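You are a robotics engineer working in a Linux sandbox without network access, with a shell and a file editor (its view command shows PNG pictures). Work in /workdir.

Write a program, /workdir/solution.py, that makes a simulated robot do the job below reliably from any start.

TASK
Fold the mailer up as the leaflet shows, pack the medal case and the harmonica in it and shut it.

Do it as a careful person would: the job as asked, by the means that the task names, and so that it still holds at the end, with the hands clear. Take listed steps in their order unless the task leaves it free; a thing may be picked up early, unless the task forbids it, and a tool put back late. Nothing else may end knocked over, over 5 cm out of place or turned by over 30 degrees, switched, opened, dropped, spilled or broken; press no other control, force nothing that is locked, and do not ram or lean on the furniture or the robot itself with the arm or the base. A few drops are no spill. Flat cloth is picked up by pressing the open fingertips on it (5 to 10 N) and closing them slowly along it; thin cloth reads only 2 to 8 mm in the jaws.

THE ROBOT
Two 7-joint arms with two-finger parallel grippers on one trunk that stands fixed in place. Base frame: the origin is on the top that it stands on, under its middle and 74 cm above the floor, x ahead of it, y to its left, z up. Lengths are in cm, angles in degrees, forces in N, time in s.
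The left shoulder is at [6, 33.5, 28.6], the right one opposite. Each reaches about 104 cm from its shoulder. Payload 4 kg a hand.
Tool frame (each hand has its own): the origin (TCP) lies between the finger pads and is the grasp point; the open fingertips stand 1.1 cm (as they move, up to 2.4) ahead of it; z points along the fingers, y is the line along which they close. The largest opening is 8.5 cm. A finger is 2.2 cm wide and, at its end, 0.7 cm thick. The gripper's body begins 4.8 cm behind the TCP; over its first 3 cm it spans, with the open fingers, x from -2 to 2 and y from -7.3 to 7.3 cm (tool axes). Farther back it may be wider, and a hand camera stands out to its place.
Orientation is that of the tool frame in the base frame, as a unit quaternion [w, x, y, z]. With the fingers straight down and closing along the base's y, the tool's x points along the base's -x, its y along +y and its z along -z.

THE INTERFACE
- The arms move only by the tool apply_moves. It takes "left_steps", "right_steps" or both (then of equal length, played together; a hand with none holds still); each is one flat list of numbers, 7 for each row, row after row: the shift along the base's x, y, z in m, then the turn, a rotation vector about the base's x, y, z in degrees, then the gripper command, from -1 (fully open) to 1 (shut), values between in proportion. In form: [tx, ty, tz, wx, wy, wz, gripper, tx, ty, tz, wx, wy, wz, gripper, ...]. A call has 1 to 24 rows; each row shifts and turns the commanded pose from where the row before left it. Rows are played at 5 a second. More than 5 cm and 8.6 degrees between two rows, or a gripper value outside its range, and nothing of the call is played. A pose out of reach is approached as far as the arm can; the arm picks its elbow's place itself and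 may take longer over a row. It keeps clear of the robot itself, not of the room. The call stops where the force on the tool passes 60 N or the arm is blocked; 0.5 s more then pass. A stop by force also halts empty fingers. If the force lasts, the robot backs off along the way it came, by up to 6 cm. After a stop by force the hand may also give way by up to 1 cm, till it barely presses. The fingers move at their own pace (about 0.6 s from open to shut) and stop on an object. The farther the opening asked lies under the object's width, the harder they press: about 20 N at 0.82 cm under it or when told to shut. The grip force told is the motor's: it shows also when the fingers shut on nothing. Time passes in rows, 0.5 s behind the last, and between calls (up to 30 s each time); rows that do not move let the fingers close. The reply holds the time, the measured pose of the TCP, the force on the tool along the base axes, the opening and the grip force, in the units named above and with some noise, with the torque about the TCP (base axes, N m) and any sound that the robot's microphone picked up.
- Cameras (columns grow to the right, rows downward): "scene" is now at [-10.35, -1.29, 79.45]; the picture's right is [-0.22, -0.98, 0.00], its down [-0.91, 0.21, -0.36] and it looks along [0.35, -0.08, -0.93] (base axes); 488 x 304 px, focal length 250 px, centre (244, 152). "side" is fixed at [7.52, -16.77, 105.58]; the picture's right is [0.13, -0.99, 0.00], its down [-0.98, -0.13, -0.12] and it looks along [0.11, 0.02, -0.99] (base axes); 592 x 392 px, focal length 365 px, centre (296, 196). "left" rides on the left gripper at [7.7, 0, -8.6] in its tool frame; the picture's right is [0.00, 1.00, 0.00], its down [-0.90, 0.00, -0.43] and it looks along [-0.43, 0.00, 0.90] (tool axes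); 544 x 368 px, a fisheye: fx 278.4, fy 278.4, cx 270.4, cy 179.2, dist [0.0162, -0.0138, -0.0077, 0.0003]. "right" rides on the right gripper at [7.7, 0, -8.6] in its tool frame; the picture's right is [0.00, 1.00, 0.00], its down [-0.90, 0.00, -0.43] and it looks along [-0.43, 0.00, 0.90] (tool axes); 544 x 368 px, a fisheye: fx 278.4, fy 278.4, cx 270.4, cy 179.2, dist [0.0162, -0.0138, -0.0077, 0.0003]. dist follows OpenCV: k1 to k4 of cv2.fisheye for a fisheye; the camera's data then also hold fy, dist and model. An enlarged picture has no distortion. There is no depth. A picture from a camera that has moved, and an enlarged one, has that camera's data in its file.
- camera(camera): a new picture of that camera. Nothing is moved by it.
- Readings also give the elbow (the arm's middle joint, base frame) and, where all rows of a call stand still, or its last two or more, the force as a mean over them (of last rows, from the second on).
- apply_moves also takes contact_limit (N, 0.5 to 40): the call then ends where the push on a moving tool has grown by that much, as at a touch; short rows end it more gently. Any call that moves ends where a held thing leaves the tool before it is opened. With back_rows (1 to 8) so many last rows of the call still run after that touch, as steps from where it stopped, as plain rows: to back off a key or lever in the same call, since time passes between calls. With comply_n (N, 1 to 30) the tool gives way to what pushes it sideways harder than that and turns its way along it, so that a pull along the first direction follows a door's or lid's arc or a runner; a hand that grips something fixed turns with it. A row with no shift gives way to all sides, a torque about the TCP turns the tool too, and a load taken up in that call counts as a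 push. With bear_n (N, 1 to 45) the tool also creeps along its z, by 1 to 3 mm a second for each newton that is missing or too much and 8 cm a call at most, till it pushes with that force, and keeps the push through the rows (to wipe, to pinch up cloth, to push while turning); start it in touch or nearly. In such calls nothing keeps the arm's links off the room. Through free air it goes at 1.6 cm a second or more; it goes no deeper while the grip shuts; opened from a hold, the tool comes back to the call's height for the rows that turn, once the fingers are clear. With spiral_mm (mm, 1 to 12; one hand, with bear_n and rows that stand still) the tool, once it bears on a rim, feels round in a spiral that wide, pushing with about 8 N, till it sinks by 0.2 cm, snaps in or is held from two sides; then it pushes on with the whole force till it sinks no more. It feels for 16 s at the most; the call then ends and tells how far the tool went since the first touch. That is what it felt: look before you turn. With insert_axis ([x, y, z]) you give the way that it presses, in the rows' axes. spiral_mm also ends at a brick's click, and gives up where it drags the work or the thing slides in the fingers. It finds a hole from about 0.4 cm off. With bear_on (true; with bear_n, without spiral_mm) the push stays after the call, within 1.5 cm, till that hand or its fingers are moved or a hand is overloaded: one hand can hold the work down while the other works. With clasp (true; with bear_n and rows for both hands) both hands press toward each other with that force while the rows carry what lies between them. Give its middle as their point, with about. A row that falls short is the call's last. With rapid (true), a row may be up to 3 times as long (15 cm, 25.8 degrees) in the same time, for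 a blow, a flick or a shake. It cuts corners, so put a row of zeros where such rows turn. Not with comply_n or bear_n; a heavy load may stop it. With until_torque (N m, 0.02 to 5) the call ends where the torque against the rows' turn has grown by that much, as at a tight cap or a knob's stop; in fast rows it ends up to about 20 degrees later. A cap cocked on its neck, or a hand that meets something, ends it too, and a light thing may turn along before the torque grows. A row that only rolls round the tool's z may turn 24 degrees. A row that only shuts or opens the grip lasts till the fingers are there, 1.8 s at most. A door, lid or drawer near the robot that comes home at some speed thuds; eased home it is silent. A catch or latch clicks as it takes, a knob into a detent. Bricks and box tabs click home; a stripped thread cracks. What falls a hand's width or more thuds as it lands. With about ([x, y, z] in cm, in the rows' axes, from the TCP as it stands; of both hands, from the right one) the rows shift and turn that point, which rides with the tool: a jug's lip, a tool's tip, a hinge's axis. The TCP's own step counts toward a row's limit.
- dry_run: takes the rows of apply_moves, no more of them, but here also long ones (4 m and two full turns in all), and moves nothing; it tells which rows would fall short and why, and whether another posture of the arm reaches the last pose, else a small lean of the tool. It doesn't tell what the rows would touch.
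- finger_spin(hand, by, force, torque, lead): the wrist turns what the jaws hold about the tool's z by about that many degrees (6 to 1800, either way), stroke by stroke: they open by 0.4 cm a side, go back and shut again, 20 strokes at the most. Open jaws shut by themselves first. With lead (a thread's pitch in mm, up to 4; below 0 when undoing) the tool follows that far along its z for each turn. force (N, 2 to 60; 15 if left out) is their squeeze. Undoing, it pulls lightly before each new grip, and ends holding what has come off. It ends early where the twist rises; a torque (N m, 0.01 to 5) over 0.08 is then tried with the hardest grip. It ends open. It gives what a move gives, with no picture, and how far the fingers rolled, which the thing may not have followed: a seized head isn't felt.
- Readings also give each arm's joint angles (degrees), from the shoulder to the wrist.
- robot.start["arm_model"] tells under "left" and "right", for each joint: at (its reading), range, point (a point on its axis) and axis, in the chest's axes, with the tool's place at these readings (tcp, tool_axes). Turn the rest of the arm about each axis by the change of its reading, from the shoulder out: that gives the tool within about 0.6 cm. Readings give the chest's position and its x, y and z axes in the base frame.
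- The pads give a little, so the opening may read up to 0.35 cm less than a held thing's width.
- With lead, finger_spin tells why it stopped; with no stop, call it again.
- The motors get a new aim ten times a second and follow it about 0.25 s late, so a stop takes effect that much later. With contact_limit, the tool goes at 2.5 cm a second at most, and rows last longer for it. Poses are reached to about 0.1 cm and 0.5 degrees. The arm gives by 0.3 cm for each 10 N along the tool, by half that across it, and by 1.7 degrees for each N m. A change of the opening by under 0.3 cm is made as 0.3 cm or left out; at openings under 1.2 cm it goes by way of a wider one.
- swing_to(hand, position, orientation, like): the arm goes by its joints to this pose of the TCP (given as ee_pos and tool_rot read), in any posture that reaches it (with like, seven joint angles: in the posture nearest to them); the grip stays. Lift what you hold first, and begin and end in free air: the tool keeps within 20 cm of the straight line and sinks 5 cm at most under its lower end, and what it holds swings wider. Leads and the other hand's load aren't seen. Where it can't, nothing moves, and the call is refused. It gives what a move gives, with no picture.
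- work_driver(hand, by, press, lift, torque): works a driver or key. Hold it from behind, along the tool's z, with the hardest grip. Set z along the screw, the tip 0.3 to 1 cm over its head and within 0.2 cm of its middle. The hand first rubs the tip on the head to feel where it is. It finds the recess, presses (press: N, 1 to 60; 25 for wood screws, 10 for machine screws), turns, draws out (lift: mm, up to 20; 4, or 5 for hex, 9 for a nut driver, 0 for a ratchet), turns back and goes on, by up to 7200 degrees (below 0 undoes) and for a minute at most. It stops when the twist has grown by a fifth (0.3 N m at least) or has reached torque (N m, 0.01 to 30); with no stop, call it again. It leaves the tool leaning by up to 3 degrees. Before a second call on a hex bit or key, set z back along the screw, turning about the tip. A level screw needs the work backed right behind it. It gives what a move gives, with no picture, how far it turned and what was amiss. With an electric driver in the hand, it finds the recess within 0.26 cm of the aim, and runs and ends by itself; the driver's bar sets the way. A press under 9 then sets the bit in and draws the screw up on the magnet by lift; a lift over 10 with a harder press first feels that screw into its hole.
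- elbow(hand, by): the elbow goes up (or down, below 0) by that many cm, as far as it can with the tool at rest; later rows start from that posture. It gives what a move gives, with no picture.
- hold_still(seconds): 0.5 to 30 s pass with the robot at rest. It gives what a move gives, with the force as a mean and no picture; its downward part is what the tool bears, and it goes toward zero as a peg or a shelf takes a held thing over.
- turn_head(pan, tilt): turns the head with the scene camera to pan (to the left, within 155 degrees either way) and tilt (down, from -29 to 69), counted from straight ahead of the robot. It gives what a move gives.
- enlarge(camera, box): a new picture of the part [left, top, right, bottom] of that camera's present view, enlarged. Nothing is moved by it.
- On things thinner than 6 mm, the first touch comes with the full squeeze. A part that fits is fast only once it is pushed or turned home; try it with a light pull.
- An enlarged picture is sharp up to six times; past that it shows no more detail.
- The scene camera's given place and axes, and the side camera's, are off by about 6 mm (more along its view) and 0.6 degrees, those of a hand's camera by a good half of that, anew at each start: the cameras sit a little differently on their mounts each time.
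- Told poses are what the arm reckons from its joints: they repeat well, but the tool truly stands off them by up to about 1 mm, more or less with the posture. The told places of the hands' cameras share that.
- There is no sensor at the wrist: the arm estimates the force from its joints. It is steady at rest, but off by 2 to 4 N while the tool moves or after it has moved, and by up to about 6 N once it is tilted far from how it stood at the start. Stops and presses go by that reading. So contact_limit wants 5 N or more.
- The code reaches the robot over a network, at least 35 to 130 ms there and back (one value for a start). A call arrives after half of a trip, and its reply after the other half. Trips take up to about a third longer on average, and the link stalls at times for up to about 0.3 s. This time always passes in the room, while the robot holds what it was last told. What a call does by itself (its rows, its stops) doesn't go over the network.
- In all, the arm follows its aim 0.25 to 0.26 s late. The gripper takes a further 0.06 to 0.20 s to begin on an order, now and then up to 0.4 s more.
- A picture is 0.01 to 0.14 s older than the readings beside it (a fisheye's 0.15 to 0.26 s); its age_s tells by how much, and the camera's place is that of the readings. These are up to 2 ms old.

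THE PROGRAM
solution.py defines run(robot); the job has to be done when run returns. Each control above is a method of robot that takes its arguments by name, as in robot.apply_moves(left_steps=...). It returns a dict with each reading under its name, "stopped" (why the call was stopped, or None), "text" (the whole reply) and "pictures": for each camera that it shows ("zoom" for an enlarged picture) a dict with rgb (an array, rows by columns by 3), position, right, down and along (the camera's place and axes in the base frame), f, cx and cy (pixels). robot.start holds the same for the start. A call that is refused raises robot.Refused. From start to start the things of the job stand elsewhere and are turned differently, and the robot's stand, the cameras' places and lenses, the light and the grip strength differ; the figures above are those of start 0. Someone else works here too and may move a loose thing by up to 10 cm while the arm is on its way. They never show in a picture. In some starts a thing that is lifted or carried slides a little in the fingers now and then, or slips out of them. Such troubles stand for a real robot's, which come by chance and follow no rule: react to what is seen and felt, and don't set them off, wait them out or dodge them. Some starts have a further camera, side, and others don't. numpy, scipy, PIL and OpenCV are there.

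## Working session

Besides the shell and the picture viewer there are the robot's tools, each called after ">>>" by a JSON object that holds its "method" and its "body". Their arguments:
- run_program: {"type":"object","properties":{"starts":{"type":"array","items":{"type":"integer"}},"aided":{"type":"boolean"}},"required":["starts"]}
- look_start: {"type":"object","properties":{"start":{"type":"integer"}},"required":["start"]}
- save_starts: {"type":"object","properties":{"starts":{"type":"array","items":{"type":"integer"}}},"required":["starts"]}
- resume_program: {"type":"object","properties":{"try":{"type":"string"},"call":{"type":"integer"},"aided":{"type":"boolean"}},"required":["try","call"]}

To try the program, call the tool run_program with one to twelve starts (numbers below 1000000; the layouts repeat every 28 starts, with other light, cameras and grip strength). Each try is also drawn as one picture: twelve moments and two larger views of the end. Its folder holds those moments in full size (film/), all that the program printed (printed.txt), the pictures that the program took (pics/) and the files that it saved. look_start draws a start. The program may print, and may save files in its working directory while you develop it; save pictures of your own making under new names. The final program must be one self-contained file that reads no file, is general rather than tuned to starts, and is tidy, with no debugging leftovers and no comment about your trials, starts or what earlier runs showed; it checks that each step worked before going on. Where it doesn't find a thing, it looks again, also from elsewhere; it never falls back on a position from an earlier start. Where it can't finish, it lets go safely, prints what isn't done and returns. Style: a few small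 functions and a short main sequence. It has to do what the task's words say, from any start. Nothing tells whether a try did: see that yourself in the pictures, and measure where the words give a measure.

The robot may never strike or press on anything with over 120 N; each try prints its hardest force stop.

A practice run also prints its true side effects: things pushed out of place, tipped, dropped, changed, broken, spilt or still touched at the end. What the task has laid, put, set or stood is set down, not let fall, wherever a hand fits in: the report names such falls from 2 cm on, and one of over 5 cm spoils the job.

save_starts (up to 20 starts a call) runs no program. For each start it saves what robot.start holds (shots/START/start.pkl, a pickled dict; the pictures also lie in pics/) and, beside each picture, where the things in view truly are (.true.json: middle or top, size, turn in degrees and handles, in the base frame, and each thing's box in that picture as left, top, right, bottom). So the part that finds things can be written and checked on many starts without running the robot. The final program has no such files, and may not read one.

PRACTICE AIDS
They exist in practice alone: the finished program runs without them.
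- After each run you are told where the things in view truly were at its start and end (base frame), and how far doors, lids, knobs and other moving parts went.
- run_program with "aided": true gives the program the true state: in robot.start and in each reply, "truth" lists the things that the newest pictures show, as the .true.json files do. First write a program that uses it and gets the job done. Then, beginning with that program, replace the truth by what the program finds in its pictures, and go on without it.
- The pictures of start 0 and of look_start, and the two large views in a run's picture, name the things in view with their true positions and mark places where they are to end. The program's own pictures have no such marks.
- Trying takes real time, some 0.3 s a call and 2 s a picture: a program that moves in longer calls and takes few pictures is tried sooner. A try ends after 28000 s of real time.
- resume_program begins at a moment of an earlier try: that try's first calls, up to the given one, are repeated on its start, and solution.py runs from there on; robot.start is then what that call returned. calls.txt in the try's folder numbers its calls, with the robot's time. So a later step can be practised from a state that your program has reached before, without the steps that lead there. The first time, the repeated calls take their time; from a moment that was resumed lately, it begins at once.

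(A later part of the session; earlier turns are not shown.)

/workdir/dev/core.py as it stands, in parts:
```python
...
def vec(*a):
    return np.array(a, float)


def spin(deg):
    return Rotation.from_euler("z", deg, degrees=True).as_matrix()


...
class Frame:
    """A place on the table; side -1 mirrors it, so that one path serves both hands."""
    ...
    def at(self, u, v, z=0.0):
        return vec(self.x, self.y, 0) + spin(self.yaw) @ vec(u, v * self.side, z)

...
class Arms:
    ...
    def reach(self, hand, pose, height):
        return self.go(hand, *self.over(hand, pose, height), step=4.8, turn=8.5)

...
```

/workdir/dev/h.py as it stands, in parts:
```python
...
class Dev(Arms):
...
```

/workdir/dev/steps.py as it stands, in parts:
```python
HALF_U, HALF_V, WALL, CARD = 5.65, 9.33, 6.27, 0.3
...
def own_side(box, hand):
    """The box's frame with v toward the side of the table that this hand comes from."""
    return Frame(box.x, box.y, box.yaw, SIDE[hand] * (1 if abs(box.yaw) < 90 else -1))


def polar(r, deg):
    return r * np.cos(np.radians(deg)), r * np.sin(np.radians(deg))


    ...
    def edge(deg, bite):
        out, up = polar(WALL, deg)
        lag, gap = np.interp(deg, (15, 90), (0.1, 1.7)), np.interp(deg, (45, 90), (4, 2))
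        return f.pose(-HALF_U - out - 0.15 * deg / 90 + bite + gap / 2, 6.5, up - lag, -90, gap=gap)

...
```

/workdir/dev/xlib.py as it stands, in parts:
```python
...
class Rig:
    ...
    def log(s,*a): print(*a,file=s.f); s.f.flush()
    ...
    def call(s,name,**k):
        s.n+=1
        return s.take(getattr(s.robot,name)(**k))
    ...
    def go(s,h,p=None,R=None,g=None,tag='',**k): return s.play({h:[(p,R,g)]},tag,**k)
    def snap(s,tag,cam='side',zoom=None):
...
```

```bash
cd /workdir; cat dev/h.py; cat dev/steps.py; cat dev/e11.py; cat dev/mk dev/lg dev/mont
```

```text
import pickle,sys
def short(n): return ''.join(w[0] if w not in ('lid','left') else {'lid':'D','left':'L'}[w] for w in n.split()[1:]).upper()
LOG=open('log.txt','w')
def log(*a):
    print(*[np.round(x,1) if isinstance(x,(np.ndarray,float)) else x for x in a],file=LOG); LOG.flush()
class Dev(Arms):
    quiet=False
    def __init__(s,robot):
        super().__init__(robot); s.T={}; s.n=0; s.rec=[]; s.take(robot.start)
    def take(s,r):
        s.seen={t['name']:t for t in r.get('truth') or []} or getattr(s,'seen',{})
        s.T.update(s.seen)
    def call(s,name,**k):
        s.n+=1; r=super().call(name,**k); s.take(r)
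        if name in('apply_moves','swing_to','hold_still'):
            extra=[l for l in r['text'].split('\n') if l.strip() and not l.startswith(('t:','left_','right_','chest','head pan','stops so far')) and 'joints allow' not in l]
            hs=[h for h in SIDE if h+'_steps' in k or k.get('hand')==h]
            if extra or not s.quiet: log(f"#{s.n} t={r['t']:.0f}",*[f"{h[0]}{np.round(s.pose(h,gap=r[h+'_finger_gap'])[0],1).tolist()} F{[round(x) for x in r[h+'_wrist_force']]} g{r[h+'_finger_gap']:.1f} j4,6,7={[round(r[h+'_joint angles'][i]) for i in (3,5,6)]}" for h in hs],*[e.replace('out of reach, approached as far as the arm can','OOR').replace('the force on the tool changed by as much as was asked; the commanded pose now lies on the row','touch')[:120] for e in extra])
        return r
    def move(s,paths,**k):
        for h,ps in paths.items():
            m=min(stretch(h,p[0],p[1]) for p in ps)
            if m<25.5: log('  ! stretch',h,m)
        return super().move(paths,**k)
    def snap(s,tag='',cam='side',zoom=None,w=80):
        if zoom is not None:
            p=s.robot.start['pictures'].get(cam) or s.call('camera',camera=cam)['pictures'][cam]; d=np.array(zoom)-p['position']
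            u,v=p['cx']+p['f']*d@p['right']/(d@p['along']),p['cy']+p['f']*d@p['down']/(d@p['along'])
            r=s.call('enlarge',camera=cam,box=[int(u-w),int(v-w*.66),int(u+w),int(v+w*.66)])
        else: r=s.call('camera',camera=cam)
        m=s.T.get('mailer')
        log(f'#{s.n} SNAP',tag,m and (m['centre'],wrap(m['yaw']+90),m['tilt']),' '.join(f"{short(n)}={t['now']:.0f}" for n,t in sorted(s.seen.items()) if 'now' in t and n.startswith('mailer') and abs(t['now'])>1.5))
        s.rec.append(dict(n=s.n,tag=tag,T=dict(s.seen),pics=r.get('pictures'),now={k:v for k,v in s.now.items() if k not in('pictures','truth')}))
        pickle.dump(s.rec,open('rec.pkl','wb'))
        return r
    def box(s):
        m=s.T['mailer']; return Frame(*m['centre'][:2],wrap(m['yaw']+90))


HALF_U, HALF_V, WALL, CARD = 5.65, 9.33, 6.27, 0.3
LID, TUCK = 10.96, 5.66


def own_side(box, hand):
    """The box's frame with v toward the side of the table that this hand comes from."""
    return Frame(box.x, box.y, box.yaw, SIDE[hand] * (1 if abs(box.yaw) < 90 else -1))


def polar(r, deg):
    return r * np.cos(np.radians(deg)), r * np.sin(np.radians(deg))


def handle_pose(box, gap=0.0, z=2.9):
    return box.pose(-HALF_U, 6.5, z, -90, gap=gap)


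def lift_front_wall(arms, box, hand):
    """Raise the flat front wall with one pad and end pinching it."""
    f = own_side(box, hand)
    arms.hold(OTHER[hand], f.pose(2, -3.8, CARD, 0, gap=7), 12)

    def edge(deg, bite):
        out, up = polar(WALL, deg)
        lag, gap = np.interp(deg, (15, 90), (0.1, 1.7)), np.interp(deg, (45, 90), (4, 2))
        return f.pose(-HALF_U - out - 0.15 * deg / 90 + bite + gap / 2, 6.5, up - lag, -90, gap=gap)

    arms.reach(hand, edge(0, -0.8), 10)
    arms.go(hand, edge(0, 0.55), *[edge(a, np.interp(a, (25, 70), (0.55, 0.1))) for a in range(5, 91, 5)], step=0.6, go_on=True)
    low = f.pose(-HALF_U + 0.85, 6.5, 2.9, -90, gap=2)
    arms.go(hand, low, handle_pose(f, 0.3), handle_pose(f), handle_pose(f), handle_pose(f), step=0.3, go_on=True)
    return f


def carry(arms, hand, frames):
    return arms.go(hand, *[handle_pose(f) for f in frames], step=1.5, turn=5, go_on=True)


def turn_frames(f, hand, x_end, yaw_end):
    start = f.at(-HALF_U, 0)
    total = (SIDE[hand] * (yaw_end - f.yaw)) % 360
    frames = []
    for done in np.linspace(0, total, 30):
        yaw = f.yaw + SIDE[hand] * done
        side_on = total - 90 + abs(yaw_end)
        x = np.interp(done, (0, side_on, total), (start[0], 22, x_end - HALF_U))
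        y = np.interp(done, (0, side_on), (start[1], 0))
        du, dv = polar(HALF_U, yaw)
        frames.append(Frame(x + du, y + dv, wrap(yaw), f.side))
    return frames


LID_PATH = ((0, 22.45, 0, 0.1), (25, 22.45, 0, 0.1), (35, 22.45, 8, 0.4), (57, 22.3, 30, 1.5), (62, 17.5, 32, 0), (67, 13.6, 34, 0),
            (75, 11.7, 26, 0), (95, 9.6, 10, 0), (118, 8.2, 0, 0), (143, 7.2, 0, 0))


def lid_pose(f, v, deg, back=0.0, drop=0.0):
    r, lean, lag = (np.interp(deg, [p[0] for p in LID_PATH], [p[i] for p in LID_PATH]) for i in (1, 2, 3))
    out, up = polar(r + back, deg)
    tip, rot, gap = f.pose(HALF_U + out, v, up - drop, 0, lean)
    return tip + 1.1 * rot[:, 0] + lag * rot[:, 2], rot, gap
def start(s):
    s.move({h:[s.pose(h,(0,0,5))] for h in SIDE})
    for h in SIDE:
        p,R,g=Frame(0,0,0).of(h).pose(26,42,30,-60); q=Rotation.from_matrix(R).as_quat()
        s.call('swing_to',hand=h,position=p.tolist(),orientation=[q[3],q[0],q[1],q[2]],like=[-30,-5,0,116,0,70,90])
def run(robot):
    s=Dev(robot); start(s); s.snap('home')
    b=s.box(); f=lift_front_wall(s,b,'right'); s.snap('pinched',zoom=b.at(0,0),w=110)
    sent=s.sent; s.rest('left',15); 
    fr=turn_frames(f,'right',20,15); log([(round(x.x),round(x.y),round(x.yaw)) for x in fr[::6]],fr[-1].x,fr[-1].y)
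    carry(s,'right',fr[:15]); s.snap('half'); carry(s,'right',fr[15:]); s.snap('turned'); log(s.T['mailer tuck flap'])
    f=fr[-1].of('left'); v=3
    s.reach('left',lid_pose(f,v,0,1.5,1.5),12); s.snap('ready')
    s.go('left',lid_pose(f,v,0,0,1.5),*[lid_pose(f,v,a,0,1.5*max(0,1-a/30)) for a in range(3,58,3)],step=1.5,go_on=True); s.snap('57')
    for a0,a1 in ((57,67),(67,80),(80,95)):
        s.go('left',*[lid_pose(f,v,a) for a in np.linspace(a0,a1,6)[1:]],step=1.5,go_on=True); s.snap(f'{a1}')
    s.go('left',*[lid_pose(f,v,a) for a in np.linspace(95,30,14)[1:]],lid_pose(f,v,30,4),step=2,go_on=True); s.snap('released')
    s.rest('left'); s.go('right',s.pose('right',gap=5),s.pose('right',gap=5),s.pose('right',(0,0,8),gap=5)); s.rest('right'); s.snap('free')
#!/bin/sh
cd /workdir/dev; f=""; for a in "$@"; do f="$f $a.py"; done; cat core.py h.py $f > /workdir/solution.py
#!/bin/sh
d=$(ls -d /workdir/runs/* | sort -V | tail -1); cat $d/log.txt
#!/usr/bin/env python3
"""mont [-r run] [-w width] [-c cols] patterns...  -> v/a.png"""
import sys,glob,cv2,numpy as np,argparse,os
ap=argparse.ArgumentParser(); ap.add_argument('-r'); ap.add_argument('-w',type=int,default=600); ap.add_argument('-c',type=int,default=2); ap.add_argument('p',nargs='*')
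a=ap.parse_args()
d=sorted(glob.glob('/workdir/runs/*'),key=lambda x:int(os.path.basename(x).split('_')[0]))[-1] if not a.r else glob.glob(f'/workdir/runs/{int(a.r):03d}_*')[0]
fs=[]
for p in a.p or ['']:
    if '/' in p: fs+=sorted(glob.glob(p))
    else: fs+=[f for f in sorted(glob.glob(f'{d}/pics/*{p}*.png')) if p or not os.path.basename(f).startswith('000')]
h=int(a.w*.66); ims=[]
for f in fs:
    im=cv2.resize(cv2.imread(f),(a.w,h),interpolation=cv2.INTER_CUBIC); cv2.putText(im,os.path.basename(f)[:-4],(4,14),0,.5,(0,255,255),1); ims.append(im)
while len(ims)%a.c: ims.append(np.zeros_like(ims[0]))
cv2.imwrite('/workdir/v/a.png',np.vstack([np.hstack(ims[i:i+a.c]) for i in range(0,len(ims),a.c)]))
print(d,len(fs))
```

View /workdir/start0/pics/000_side.png

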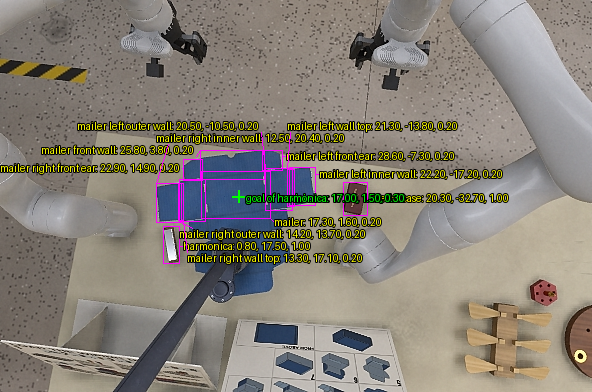

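View /workdir/start0/pics/000_scene.png

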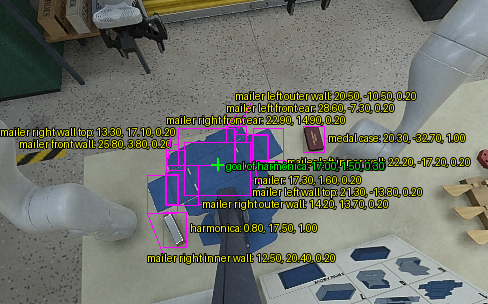

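```bash
cd /workdir; ls runs; ls runs/018*; cat runs/018*/log.txt | head -60; cat dev/ortho.py; ls shots/0 shots/0/pics; python3 -c "
import json
d=json.load(open('shots/19/pics/000_side.true.json' if __import__('os').path.exists('shots/19/pics/000_side.true.json') else 'shots/19/pics/000_scene.true.json'))
for t in (d if isinstance(d,list) else d.get('things',d)): print(t)
"
```

```text
003_start9
004_start9
005_start0
006_start0
007_start0
008_start0
009_start0
010_start0
011_start0
012_start0
013_start0
014_start0
015_start0
016_start0
017_start19
018_start19
calls.txt
film
film.png
log.txt
pics
printed.txt
rec.pkl
solution.py
#1 t=1 l[43.5, 14.9, 33.4] F[2, 0, 1] g8.5 j4,6,7=[82, 84, 144] r[29.4, -73.9, 34.0] F[0, 1, 0] g8.5 j4,6,7=[72, 88, -113]
#2 t=5 l[26.0, 42.0, 28.9] F[2, 2, 0] g8.5 j4,6,7=[118, 74, 85]
#3 t=15 r[26.0, -42.0, 28.9] F[1, 0, 2] g8.5 j4,6,7=[118, 74, 85]
#4 SNAP home ([20.2, -0.4, 0.2], 153.0, 0) 
#5 t=20 l[20.0, 3.8, 0.8] F[2, 0, 1] g7.0 j4,6,7=[129, 23, 101]
#6 t=22 l[20.0, 3.8, 0.2] F[0, 2, 27] g7.2 j4,6,7=[129, 21, 100]
#7 t=25 r[26.6, -10.9, 0.2] F[-2, 0, 13] g4.1 j4,6,7=[133, 16, -13]
#8 t=31 r[21.4, -8.3, 4.6] F[-2, 0, 2] g2.0 j4,6,7=[133, 24, -17]
#9 t=34 r[22.2, -8.8, 3.0] F[0, 1, 0] g0.0 j4,6,7=[134, 21, -18]
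#10 SNAP pinched ([20.2, -0.4, 0.2], 153.0, 0) 
#11 t=35 l[20.1, 3.8, 0.7] F[0, -1, 1] g6.9 j4,6,7=[129, 22, 100] stopped in row 1 (left hand): the held thing left the tool; the commanded pose is now the measured one
#12 t=40 l[26.0, 42.1, 29.9] F[1, 1, 2] g6.9 j4,6,7=[115, 77, 86]
[(20, 0, 153), (21, 3, 124), (22, 5, 96), (22, 5, 67), (21, 4, 39)] 19.8 1.5
#13 t=44 r[15.2, 0.5, 2.9] F[1, 0, 1] g0.0 j4,6,7=[124, 25, -76]
#14 SNAP half ([20.2, -0.4, 0.2], 153.0, 0) 
#15 t=47 r[12.7, 6.3, 2.9] F[-1, 2, 2] g0.0 j4,6,7=[115, 34, -132]
#16 SNAP turned ([20.2, -0.4, 0.2], 153.0, 0) 
{'name': 'mailer tuck flap', 'centre': [-2.6, 11.3, 0.2], 'handles': [[-4.4, 12.2, 0.2]], 'moves': 'turns', 'axis': [0.46, 0.89, 0.0], 'pivot': [-0.1, 10.0, 0.2], 'now': -0.0, 'shut_open': [90.0, 0.0]}
#17 t=51 l[48.7, 12.3, -1.6] F[1, 2, 2] g0.0 j4,6,7=[100, 34, -49]
#18 SNAP ready ([20.2, -0.4, 0.2], 153.0, 0) 
#19 t=56 l[36.4, 9.0, 16.9] F[4, 0, 0] g0.0 j4,6,7=[88, 80, -40]
#20 SNAP 57 ([20.2, -0.4, 0.2], 153.0, 0) 
#21 t=58 l[30.5, 7.4, 11.9] F[3, 2, 1] g0.0 j4,6,7=[98, 69, -40]
#22 SNAP 67 ([20.2, -0.4, 0.2], 153.0, 0) 
#23 t=60 l[27.3, 6.7, 10.6] F[2, 1, 3] g0.0 j4,6,7=[110, 55, -47]
#24 SNAP 80 ([20.2, -0.4, 0.2], 153.0, 0) 
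#25 t=62 l[24.8, 5.8, 9.4] F[2, 0, 2] g0.0 j4,6,7=[119, 42, -62]
#26 SNAP 95 ([20.2, -0.4, 0.2], 153.0, 0) 
#27 t=66 l[47.7, 12.0, 13.0] F[2, -1, 2] g0.0 j4,6,7=[92, 58, -44]
#28 SNAP released ([20.2, -0.4, 0.2], 153.0, 0) 
#29 t=67 l[47.7, 12.0, 14.5] F[2, 2, 0] g0.0 j4,6,7=[91, 61, -44]
#30 t=70 l[25.9, 42.0, 30.0] F[2, -1, 1] g0.0 j4,6,7=[115, 79, 73]
#31 t=72 r[12.7, 6.3, 11.3] F[-1, 0, 0] g5.0 j4,6,7=[111, 46, -138]
#32 t=73 r[12.7, 6.3, 12.7] F[0, 1, 2] g5.0 j4,6,7=[110, 49, -139]
#33 t=78 r[25.9, -42.1, 30.0] F[-2, 1, 1] g5.0 j4,6,7=[115, 117, -11]
#34 SNAP free ([20.2, -0.4, 0.2], 153.0, 0) 
import pickle,cv2,numpy as np
def ortho(p,S=2.0,x0=62,x1=-38,y0=68,y1=-62):
    xs=np.arange(x0,x1,-1/S); ys=np.arange(y0,y1,-1/S)
    Y,X=np.meshgrid(ys,xs); d=np.dstack([X,Y,0*X])-p['position']
    u=p['cx']+p['f']*(d@p['right'])/(d@p['along']); v=p['cy']+p['f']*(d@p['down'])/(d@p['along'])
    im=cv2.remap(p['rgb'][:,:,::-1],u.astype('f'),v.astype('f'),cv2.INTER_LINEAR).copy()
    for x in (0,30,40): cv2.line(im,(0,int((x0-x)*S)),(999,int((x0-x)*S)),(0,0,255) if x==0 else (0,160,0),1)
    cv2.line(im,(int(y0*S),0),(int(y0*S),999),(0,0,255),1)
    for y in (33,-33): cv2.circle(im,(int((y0-y)*S),int((x0-6)*S)),int(4.6*S),(0,0,255),1)
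    return im
if __name__=='__main__':
    ims=[]
    for i in range(28):
        s=pickle.load(open(f'shots/{i}/start.pkl','rb'))
        im=ortho(s['pictures']['side']); cv2.putText(im,str(i),(3,16),0,.6,(0,255,255),2); ims.append(im)
    ims+= [ims[0]*0]*2
    cv2.imwrite('v/a.png',np.vstack([np.hstack(ims[i:i+6]) for i in range(0,30,6)]))
shots/0:
pics
start.pkl

shots/0/pics:
000_left.json
000_left.png
000_left.true.json
000_right.json
000_right.png
000_right.true.json
000_scene.json
000_scene.png
000_scene.true.json
000_side.json
000_side.png
000_side.true.json
{'name': 'mailer', 'centre': [20.2, -0.4, 0.2], 'size': [18.6, 11.3, 0.3], 'yaw': 63.0, 'tilt': 0, 'foot_top_z': [0.0, 0.3], 'box': [266, 163, 333, 227]}
{'name': 'medal case', 'centre': [16.4, -39.7, 1.0], 'size': [8.8, 5.2, 1.9], 'yaw': -122.0, 'tilt': 0, 'foot_top_z': [0.0, 1.9], 'box': [173, 133, 202, 162]}
{'name': 'mailer inside', 'top': [19.9, -0.2, 0.3], 'size': [14.2, 8.6], 'yaw': 63.0}
{'name': 'harmonica', 'centre': [28.0, 41.8, 1.0], 'size': [10.2, 2.7, 1.9], 'yaw': 156.0, 'tilt': 0, 'foot_top_z': [0.0, 1.9], 'box': [412, 242, 440, 274]}
{'name': 'mailer right front ear', 'centre': [33.2, 5.8, 0.2], 'handles': [[33.7, 7.8, 0.2]], 'moves': 'turns', 'axis': [0.89, -0.46, 0.0], 'pivot': [32.2, 3.5, 0.2], 'now': -0.0, 'shut_open': [90.0, 0.0], 'box': [294, 227, 318, 248]}
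{'name': 'mailer right inner wall', 'centre': [29.1, 16.8, 0.2], 'handles': [[30.2, 18.9, 0.2]], 'moves': 'turns', 'axis': [0.89, -0.46, 0.0], 'pivot': [27.7, 14.1, 0.2], 'now': 0.0, 'shut_open': [90.0, 0.0]}
{'name': 'mailer right wall top', 'centre': [27.5, 13.8, 0.2], 'moves': 'turns', 'axis': [0.89, -0.46, 0.0], 'pivot': [27.4, 13.5, 0.2], 'now': 0.0, 'shut_open': [90.0, 0.0]}
{'name': 'mailer right outer wall', 'centre': [25.9, 10.7, 0.2], 'moves': 'turns', 'axis': [0.89, -0.46, 0.0], 'pivot': [24.5, 7.9, 0.2], 'now': -0.0, 'shut_open': [90.0, 0.0], 'box': [308, 202, 349, 240]}
{'name': 'mailer front wall', 'centre': [28.0, -4.4, 0.2], 'moves': 'turns', 'axis': [-0.46, -0.89, 0.0], 'pivot': [25.3, -3.0, 0.2], 'now': 0.0, 'shut_open': [90.0, 0.0], 'box': [252, 187, 307, 241]}
{'name': 'mailer right back ear', 'centre': [17.8, 13.8, 0.2], 'handles': [[19.0, 15.3, 0.2]], 'moves': 'turns', 'axis': [0.89, -0.46, 0.0], 'pivot': [16.4, 11.6, 0.2], 'now': 0.0, 'shut_open': [90.0, 0.0], 'box': [333, 188, 355, 211]}
{'name': 'fan vane', 'centre': [-1.5, -78.7, 3.0], 'size': [9.7, 4.2, 3.3], 'yaw': -90.0, 'tilt': 2, 'foot_top_z': [1.2, 4.9], 'box': [83, 60, 113, 72]}
{'name': 'fan vane', 'centre': [-1.5, -66.3, 3.0], 'size': [9.7, 4.2, 3.3], 'yaw': 90.0, 'tilt': 2, 'foot_top_z': [1.2, 4.9], 'box': [117, 69, 146, 86]}
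{'name': 'mailer back wall', 'centre': [12.4, 3.6, 0.2], 'moves': 'turns', 'axis': [0.46, 0.89, 0.0], 'pivot': [15.2, 2.1, 0.2], 'now': -0.0, 'shut_open': [90.0, 0.0], 'box': [292, 150, 346, 201]}
{'name': 'mailer right lid wing', 'centre': [9.5, 16.9, 0.2], 'handles': [[9.5, 19.5, 0.2]], 'moves': 'turns', 'axis': [0.89, -0.46, 0.0], 'pivot': [8.6, 14.8, 0.2], 'now': 0.0, 'shut_open': [90.0, 0.0], 'box': [345, 165, 375, 189]}
```

```bash
cd /workdir; python3 - <<'E'
import re
s=open('dev/steps.py').read()
old=s[s.index("    def edge(deg, bite):"):s.index("    arms.reach(hand, edge(0, -0.8), 10)")]
new='''    def edge(deg, bite):
        out, up = polar(WALL, deg)
        lag, gap = np.interp(deg, (12, 90), (0, 1.7)), np.interp(deg, (45, 90), (4, 2))
        pose = f.pose(-HALF_U - out - 0.15 * deg / 90 + bite, 6.5, up - lag, -90, np.interp(deg, (30, 70), (-8, 0)), gap=gap)
        return by_finger(pose, f.at(0, 0))

'''
s=s.replace(old,new)
s=s.replace('''def handle_pose(''','''def by_finger(pose, other_toward):
    """The pose that puts one finger's tip, not the middle, at the place; the other finger lies toward that point."""
    tip, rot, gap = pose
    return tip + np.sign(rot[:, 1] @ (other_toward - tip)) * gap / 2 * rot[:, 1], rot, gap


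def handle_pose(''')
open('dev/steps.py','w').write(s)
E
dev/mk steps e11
```

```text
(no output)
```

>>> {"method": "run_program", "body": {"starts": [19], "aided": true}}

```text
start 19: the program ran to its end; ended at 78 s after 34 calls; force stops 0; side effects: none; picture: runs/019_start19/film.png
truly, at the start (base frame, cm): mailer middle [20.2, -0.4, 0.2], turned 63.0 degrees; medal case middle [16.4, -39.7, 1.0], turned -122.0 degrees; mailer inside top [19.9, -0.2, 0.3], turned 63.0 degrees; harmonica middle [28.0, 41.8, 1.0], turned 156.0 degrees; mailer right front ear middle [33.2, 5.8, 0.2], turned to -0.0 degrees (shut 90.0, open 0.0); mailer right inner wall middle [29.1, 16.8, 0.2], turned to 0.0 degrees (shut 90.0, open 0.0); mailer right wall top middle [27.5, 13.8, 0.2], turned to 0.0 degrees (shut 90.0, open 0.0); mailer right outer wall middle [25.9, 10.7, 0.2], turned to -0.0 degrees (shut 90.0, open 0.0); mailer front wall middle [28.0, -4.4, 0.2], turned to 0.0 degrees (shut 90.0, open 0.0); mailer right back ear middle [17.8, 13.8, 0.2], turned to 0.0 degrees (shut 90.0, open 0.0); fan vane middle [-1.5, -78.7, 3.0], turned -90.0 degrees; fan vane middle [-1.5, -66.3, 3.0], turned 90.0 degrees; mailer back wall middle [12.4, 3.6, 0.2], turned to -0.0 degrees (shut 90.0, open 0.0); mailer right lid wing middle [9.5, 16.9, 0.2], turned to 0.0 degrees (shut 90.0, open 0.0)
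truly, at the end (base frame, cm): mailer middle [20.1, -0.4, 0.2], turned 62.0 degrees; medal case middle [16.4, -39.7, 1.0], turned -122.0 degrees; mailer inside top [19.7, -0.2, 0.3], turned 62.0 degrees; harmonica middle [28.0, 41.8, 1.0], turned 156.0 degrees; mailer right inner wall middle [29.2, 16.7, 0.2], turned to -0.0 degrees (shut 90.0, open 0.0); mailer left front ear middle [22.3, -14.7, 0.2], turned to 0.0 degrees (shut 90.0, open 0.0); mailer left inner wall middle [10.9, -17.6, 0.2], turned to -0.0 degrees (shut 90.0, open 0.0); mailer right wall top middle [27.6, 13.7, 0.2], turned to -0.0 degrees (shut 90.0, open 0.0); mailer right back ear middle [17.8, 13.8, 0.2], turned to 0.0 degrees (shut 90.0, open 0.0); mailer right lid wing middle [9.6, 17.1, 0.2], turned to 0.0 degrees (shut 90.0, open 0.0); mailer left wall top middle [12.6, -14.5, 0.2], turned to -0.0 degrees (shut 90.0, open 0.0); mailer right outer wall middle [26.0, 10.6, 0.2], turned to 0.0 degrees (shut 90.0, open 0.0)
truly, parts that move: mailer right front ear turns from 90 (shut) to 0 (open) degrees: -0 at the start, -0 to -0 on the way, 0 at the end; mailer right inner wall turns from 90 (shut) to 0 (open) degrees: 0 at the start, 0 to 0 on the way, -0 at the end; mailer right wall top turns from 90 (shut) to 0 (open) degrees: 0 at the start, 0 to 0 on the way, -0 at the end; mailer right outer wall turns from 90 (shut) to 0 (open) degrees: -0 at the start, -0 to -0 on the way, 0 at the end; mailer front wall turns from 90 (shut) to 0 (open) degrees: 0 at the start, 0 to 0.1 on the way, 0.1 at the end; mailer right back ear turns from 90 (shut) to 0 (open) degrees: 0 at the start, 0 to 0 on the way, 0 at the end; mailer back wall turns from 90 (shut) to 0 (open) degrees: -0 at the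 start, -0 to -0 on the way, 0 at the end; mailer right lid wing turns from 90 (shut) to 0 (open) degrees: 0 at the start, 0 to 0 on the way, 0 at the end
```

```bash
cd /workdir; dev/lg; dev/mont -w 500 -c 3
```

```text
#1 t=1 l[43.5, 14.8, 33.4] F[1, 0, 0] g8.5 j4,6,7=[82, 84, 144] r[29.4, -73.9, 34.0] F[-1, 0, 0] g8.5 j4,6,7=[72, 88, -113]
#2 t=5 l[26.0, 42.0, 28.9] F[0, 2, 1] g8.5 j4,6,7=[118, 74, 85]
#3 t=15 r[26.0, -42.0, 28.9] F[1, 0, 1] g8.5 j4,6,7=[118, 74, 85]
#4 SNAP home ([20.2, -0.4, 0.2], 153.0, 0) 
#5 t=21 l[20.0, 3.8, 0.8] F[2, -1, 1] g7.0 j4,6,7=[129, 22, 102]
#6 t=22 l[20.1, 3.8, 0.2] F[-2, 2, 28] g7.3 j4,6,7=[129, 21, 100]
#7 t=25 r[26.8, -11.0, 0.4] F[1, 0, 5] g4.0 j4,6,7=[130, 20, 4]
#8 t=31 r[21.4, -8.3, 4.6] F[-1, 1, 3] g2.0 j4,6,7=[133, 23, -15]
#9 t=34 r[22.3, -8.8, 2.9] F[0, 0, 2] g0.0 j4,6,7=[134, 20, -15]
#10 SNAP pinched ([20.1, -0.4, 0.2], 152.0, 0) 
#11 t=35 l[20.0, 3.9, 0.6] F[1, 0, 1] g6.9 j4,6,7=[129, 22, 101] stopped in row 1 (left hand): the held thing left the tool; the commanded pose is now the measured one
#12 t=40 l[26.0, 42.1, 29.9] F[1, 0, 1] g6.9 j4,6,7=[115, 77, 86]
[(20, 0, 153), (21, 3, 124), (22, 5, 96), (22, 5, 67), (21, 4, 39)] 19.8 1.5
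#13 t=44 r[15.1, 0.4, 2.9] F[-1, 1, 0] g0.0 j4,6,7=[125, 25, -73]
#14 SNAP half ([20.1, -0.4, 0.2], 152.0, 0) 
#15 t=47 r[12.7, 6.3, 2.8] F[-1, 1, 1] g0.0 j4,6,7=[116, 34, -130]
#16 SNAP turned ([20.1, -0.4, 0.2], 152.0, 0) 
{'name': 'mailer tuck flap', 'centre': [-2.6, 11.7, 0.2], 'handles': [[-4.4, 12.6, 0.2]], 'moves': 'turns', 'axis': [0.47, 0.88, 0.0], 'pivot': [-0.1, 10.3, 0.2], 'now': 0.0, 'shut_open': [90.0, 0.0]}
#17 t=51 l[48.7, 12.3, -1.6] F[1, 0, 3] g0.0 j4,6,7=[101, 34, -48]
#18 SNAP ready ([20.1, -0.4, 0.2], 152.0, 0) 
#19 t=56 l[36.4, 9.0, 16.9] F[2, 1, 0] g0.0 j4,6,7=[88, 80, -40]
#20 SNAP 57 ([20.1, -0.4, 0.2], 152.0, 0) 
#21 t=58 l[30.5, 7.5, 11.9] F[3, 2, 1] g0.0 j4,6,7=[98, 70, -39]
#22 SNAP 67 ([20.1, -0.4, 0.2], 152.0, 0) 
#23 t=60 l[27.4, 6.6, 10.6] F[2, 0, 2] g0.0 j4,6,7=[110, 54, -46]
#24 SNAP 80 ([20.1, -0.4, 0.2], 152.0, 0) 
#25 t=62 l[24.6, 5.9, 9.4] F[3, 0, 2] g0.0 j4,6,7=[120, 41, -60]
#26 SNAP 95 ([20.1, -0.4, 0.2], 152.0, 0) 
#27 t=66 l[47.5, 12.0, 12.9] F[0, 0, 1] g0.0 j4,6,7=[92, 58, -44]
#28 SNAP released ([20.1, -0.4, 0.2], 152.0, 0) 
#29 t=67 l[47.6, 12.0, 14.4] F[0, 0, 0] g0.0 j4,6,7=[91, 61, -44]
#30 t=70 l[25.9, 42.1, 30.0] F[2, -1, 1] g0.0 j4,6,7=[115, 79, 74]
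#31 t=72 r[12.6, 6.2, 11.3] F[0, 1, -1] g5.0 j4,6,7=[112, 46, -136]
#32 t=73 r[12.7, 6.3, 12.7] F[-1, 2, 1] g5.0 j4,6,7=[110, 49, -137]
#33 t=78 r[25.9, -42.1, 30.0] F[-1, 2, 1] g5.0 j4,6,7=[115, 117, -11]
#34 SNAP free ([20.1, -0.4, 0.2], 152.0, 0) 
/workdir/runs/019_start19 11
```

View /workdir/v/a.png

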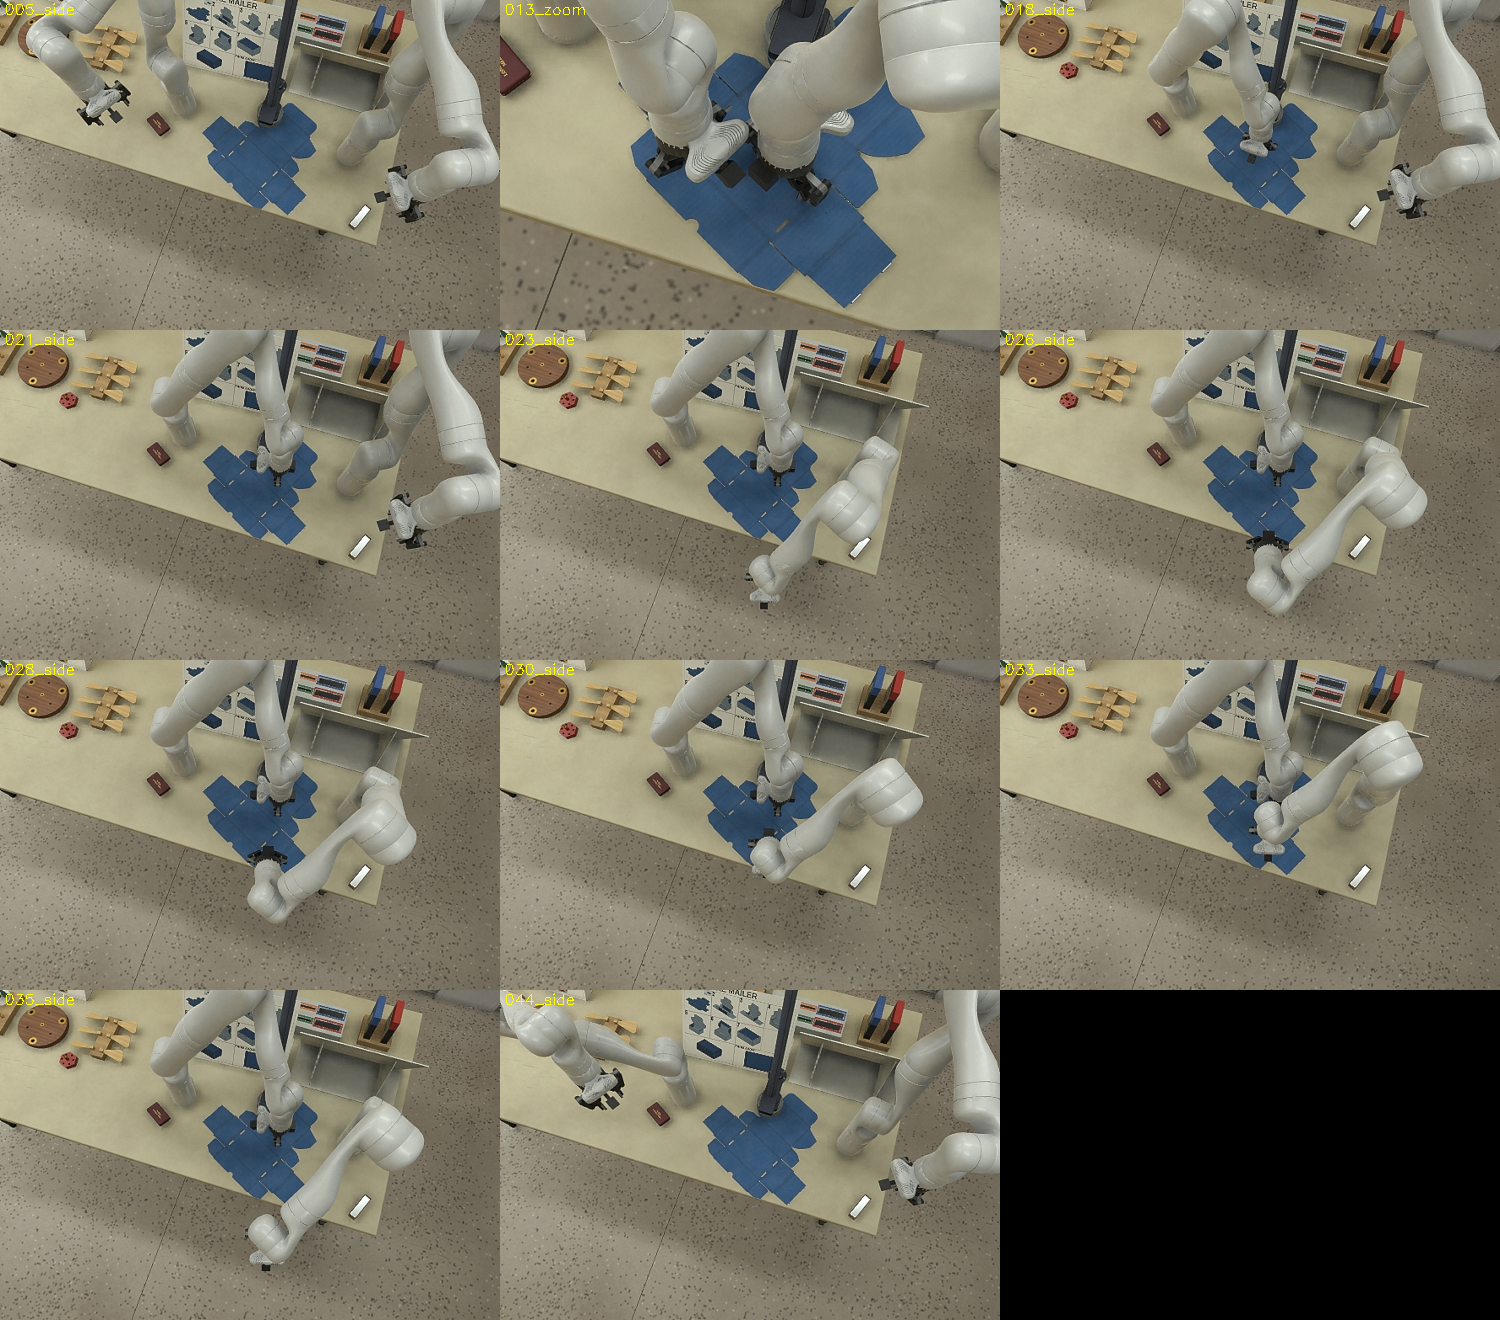

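```bash
cd /workdir; cat runs/019*/calls.txt | head -12 | cut -c1-150; grep -n "def lift\|def arc\|preload" -A14 dev/xlib.py | head -70; cat > dev/t.py <<'E'
def run(robot):
    s=Dev(robot); s.gap['right']=4; b=Frame(20.2,-0.4,153); f=own_side(b,'right'); hand='right'
    def edge(deg, bite):
        out, up = polar(WALL, deg)
        lag, gap = np.interp(deg, (12, 90), (0, 1.7)), np.interp(deg, (45, 90), (4, 2))
        pose = f.pose(-HALF_U - out - 0.15 * deg / 90 + bite, 6.5, up - lag, -90, np.interp(deg, (30, 70), (-8, 0)), gap=gap)
        return by_finger(pose, f.at(0, 0))
    def show(t):
        r=s.call('hold_still',seconds=0.5); F=spin(-b.yaw)@vec(*r['right_wrist_force']); p=spin(-b.yaw)@(s.pose('right')[0]-b.at(0,0)); log('   ',t,'uvz',np.round(p,2).tolist(),'F',F,r['right_finger_gap'])
    s.quiet=True
    for bite in (-.8,-.3,0,.2,.4,.6,.8):
        s.go(hand,edge(0,bite),go_on=True); show(bite)
    s.snap('a',cam='right')
    for a in (2,4,7,10,15):
        s.go(hand,edge(a,.8),go_on=True); show(a)
    s.snap('a',cam='right')
E
dev/mk steps t
```

```text
1 1.0 s apply_moves
2 4.7 s swing_to
3 15.4 s swing_to
4 15.4 s camera
5 20.7 s apply_moves
6 22.4 s apply_moves
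7 25.4 s apply_moves
8 30.7 s apply_moves
9 34.2 s apply_moves
10 34.3 s enlarge
11 35.1 s apply_moves
12 40.1 s apply_moves
```

>>> {"method": "resume_program", "body": {"try": "019_start19", "call": 7, "aided": true}}

```text
start 19: the program ran to its end; ended at 47 s after 26 calls; force stops 0; side effects: kb box is still touched; kb box front is still touched; picture: runs/020_start19/film.png
truly, at the start (base frame, cm): mailer middle [20.2, -0.4, 0.2], turned 63.0 degrees; medal case middle [16.4, -39.7, 1.0], turned -122.0 degrees; mailer inside top [19.9, -0.2, 0.3], turned 63.0 degrees; harmonica middle [28.0, 41.8, 1.0], turned 156.0 degrees; mailer right front ear middle [33.2, 5.8, 0.2], turned to -0.0 degrees (shut 90.0, open 0.0); mailer right inner wall middle [29.1, 16.8, 0.2], turned to 0.0 degrees (shut 90.0, open 0.0); mailer right wall top middle [27.5, 13.8, 0.2], turned to 0.0 degrees (shut 90.0, open 0.0); mailer right outer wall middle [25.9, 10.7, 0.2], turned to -0.0 degrees (shut 90.0, open 0.0); mailer front wall middle [28.0, -4.4, 0.2], turned to 0.0 degrees (shut 90.0, open 0.0); mailer right back ear middle [17.8, 13.8, 0.2], turned to 0.0 degrees (shut 90.0, open 0.0); fan vane middle [-1.5, -78.7, 3.0], turned -90.0 degrees; fan vane middle [-1.5, -66.3, 3.0], turned 90.0 degrees; mailer back wall middle [12.4, 3.6, 0.2], turned to -0.0 degrees (shut 90.0, open 0.0); mailer right lid wing middle [9.5, 16.9, 0.2], turned to 0.0 degrees (shut 90.0, open 0.0)
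truly, at the end (base frame, cm): mailer middle [20.1, -0.4, 0.2], turned 62.0 degrees; medal case middle [16.4, -39.7, 1.0], turned -122.0 degrees; mailer inside top [19.7, -0.2, 0.3], turned 62.0 degrees; harmonica middle [28.0, 41.8, 1.0], turned 156.0 degrees; mailer left front ear middle [22.2, -14.6, 0.8], turned to 0.0 degrees (shut 90.0, open 0.0); mailer front wall middle [27.7, -4.5, 0.8], turned to 12.0 degrees (shut 90.0, open 0.0); mailer back wall middle [12.3, 3.8, 0.2], turned to 0.0 degrees (shut 90.0, open 0.0); mailer right outer wall middle [26.0, 10.6, 0.2], turned to 0.0 degrees (shut 90.0, open 0.0); mailer right back ear middle [17.8, 13.8, 0.2], turned to 0.0 degrees (shut 90.0, open 0.0); mailer left outer wall middle [14.2, -11.4, 0.2], turned to 0.0 degrees (shut 90.0, open 0.0); mailer right wall top middle [27.6, 13.7, 0.2], turned to -0.0 degrees (shut 90.0, open 0.0); mailer right front ear middle [33.1, 5.7, 0.8], turned to 0.0 degrees (shut 90.0, open 0.0); mailer left wall top middle [12.5, -14.5, 0.2], turned to -0.0 degrees (shut 90.0, open 0.0); mailer right inner wall middle [29.2, 16.7, 0.2], turned to -0.0 degrees (shut 90.0, open 0.0); mailer lid middle [4.7, 7.8, 0.2], turned to -0.0 degrees (shut 90.0, open 0.0); mailer left inner wall middle [10.9, -17.5, 0.2], turned to -0.0 degrees (shut 90.0, open 0.0)
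truly, parts that move: mailer right front ear turns from 90 (shut) to 0 (open) degrees: -0 at the start, -0 to -0 on the way, 0 at the end; mailer right inner wall turns from 90 (shut) to 0 (open) degrees: 0 at the start, 0 to 0 on the way, -0 at the end; mailer right wall top turns from 90 (shut) to 0 (open) degrees: 0 at the start, 0 to 0 on the way, -0 at the end; mailer right outer wall turns from 90 (shut) to 0 (open) degrees: -0 at the start, -0 to -0 on the way, 0 at the end; mailer front wall turns from 90 (shut) to 0 (open) degrees: 0 at the start, 0 to 12 on the way, 12 at the end; mailer right back ear turns from 90 (shut) to 0 (open) degrees: 0 at the start, 0 to 0 on the way, 0 at the end; mailer back wall turns from 90 (shut) to 0 (open) degrees: -0 at the start, -0 to -0 on the way, 0 at the end; mailer right lid wing turns from 90 (shut) to 0 (open) degrees: 0 at the start, 0 to 0 on the way, 0 at the end
```

```bash
cd /workdir; dev/lg; dev/mont -w 500 -c 2
```

```text
    -0.8 uvz [-10.73, 6.47, 0.34] F [ 0.6 -1.   6.8] 4.1
    -0.3 uvz [-10.39, 6.52, 0.35] F [-2.8 -0.4  5.5] 4.1
    0 uvz [-10.16, 6.52, 0.32] F [-4.  -0.3  7. ] 4.1
    0.2 uvz [-9.93, 6.52, 0.31] F [-5.   0.3  7.6] 4.1
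    0.4 uvz [-9.85, 6.54, 0.33] F [-7.  -0.2  4.4] 4.2
    0.6 uvz [-9.82, 6.55, 0.32] F [-9.4 -0.2  6.2] 4.2
    0.8 uvz [-9.67, 6.62, 0.31] F [-11.4   1.8   3.7] 4.2
#15 SNAP a ([20.2, -0.4, 0.2], 152.0, 0) 
    2 uvz [-9.6, 6.72, 0.39] F [-9.9  1.8  1.1] 4.2
    4 uvz [-9.54, 6.71, 0.59] F [-10.6   2.3   0.7] 4.2
    7 uvz [-9.53, 6.74, 0.93] F [-9.1  1.6 -1. ] 4.2
    10 uvz [-9.47, 6.72, 1.21] F [-8.7  2.6 -0.2] 4.2
    15 uvz [-9.36, 6.74, 1.65] F [-8.1  2.7 -1.8] 4.2
#26 SNAP a ([20.1, -0.4, 0.2], 152.0, 0) FW=12
/workdir/runs/020_start19 2
```

```bash
cd /workdir; sed -i 's/edge(0, 0.55), \*\[edge(a, np.interp(a, (25, 70), (0.55, 0.1)))/edge(0, 0.9), *[edge(a, np.interp(a, (20, 70), (0.9, 0.1)))/' dev/steps.py; grep -n "0.9" dev/steps.py; dev/mk steps e11
```

```text
4:LID, TUCK = 10.96, 5.66
38:    arms.go(hand, edge(0, 0.9), *[edge(a, np.interp(a, (20, 70), (0.9, 0.1))) for a in range(5, 91, 5)], step=0.6, go_on=True)
```

>>> {"method": "run_program", "body": {"starts": [19], "aided": true}}

```text
start 19: the program ran to its end; ended at 78 s after 34 calls; force stops 0; side effects: none; picture: runs/021_start19/film.png
truly, at the start (base frame, cm): mailer middle [20.2, -0.4, 0.2], turned 63.0 degrees; medal case middle [16.4, -39.7, 1.0], turned -122.0 degrees; mailer inside top [19.9, -0.2, 0.3], turned 63.0 degrees; harmonica middle [28.0, 41.8, 1.0], turned 156.0 degrees; mailer right front ear middle [33.2, 5.8, 0.2], turned to -0.0 degrees (shut 90.0, open 0.0); mailer right inner wall middle [29.1, 16.8, 0.2], turned to 0.0 degrees (shut 90.0, open 0.0); mailer right wall top middle [27.5, 13.8, 0.2], turned to 0.0 degrees (shut 90.0, open 0.0); mailer right outer wall middle [25.9, 10.7, 0.2], turned to -0.0 degrees (shut 90.0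, open 0.0); mailer front wall middle [28.0, -4.4, 0.2], turned to 0.0 degrees (shut 90.0, open 0.0); mailer right back ear middle [17.8, 13.8, 0.2], turned to 0.0 degrees (shut 90.0, open 0.0); fan vane middle [-1.5, -78.7, 3.0], turned -90.0 degrees; fan vane middle [-1.5, -66.3, 3.0], turned 90.0 degrees; mailer back wall middle [12.4, 3.6, 0.2], turned to -0.0 degrees (shut 90.0, open 0.0); mailer right lid wing middle [9.5, 16.9, 0.2], turned to 0.0 degrees (shut 90.0, open 0.0)
truly, at the end (base frame, cm): mailer middle [20.0, -0.4, 0.2], turned 62.0 degrees; medal case middle [16.4, -39.7, 1.0], turned -122.0 degrees; mailer inside top [19.6, -0.2, 0.3], turned 62.0 degrees; harmonica middle [28.0, 41.8, 1.0], turned 156.0 degrees; mailer right inner wall middle [29.2, 16.7, 0.2], turned to -0.0 degrees (shut 90.0, open 0.0); mailer left front ear middle [22.1, -14.6, 0.2], turned to 0.0 degrees (shut 90.0, open 0.0); mailer right wall top middle [27.6, 13.7, 0.2], turned to -0.0 degrees (shut 90.0, open 0.0); mailer left inner wall middle [10.7, -17.5, 0.2], turned to -0.0 degrees (shut 90.0, open 0.0); mailer right back ear middle [17.9, 13.8, 0.2], turned to 0.0 degrees (shut 90.0, open 0.0); mailer right lid wing middle [9.6, 17.2, 0.2], turned to 0.0 degrees (shut 90.0, open 0.0); mailer left wall top middle [12.4, -14.4, 0.2], turned to -0.0 degrees (shut 90.0, open 0.0); mailer right outer wall middle [26.0, 10.6, 0.2], turned to 0.0 degrees (shut 90.0, open 0.0)
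truly, parts that move: mailer right front ear turns from 90 (shut) to 0 (open) degrees: -0 at the start, -0 to -0 on the way, 0 at the end; mailer right inner wall turns from 90 (shut) to 0 (open) degrees: 0 at the start, 0 to 0 on the way, -0 at the end; mailer right wall top turns from 90 (shut) to 0 (open) degrees: 0 at the start, 0 to 0 on the way, -0 at the end; mailer right outer wall turns from 90 (shut) to 0 (open) degrees: -0 at the start, -0 to -0 on the way, 0 at the end; mailer front wall turns from 90 (shut) to 0 (open) degrees: 0 at the start, 0 to 0 on the way, 0 at the end; mailer right back ear turns from 90 (shut) to 0 (open) degrees: 0 at the start, 0 to 0 on the way, 0 at the end; mailer back wall turns from 90 (shut) to 0 (open) degrees: -0 at the start, -0 to -0 on the way, 0 at the end; mailer right lid wing turns from 90 (shut) to 0 (open) degrees: 0 at the start, 0 to 0 on the way, 0 at the end
```

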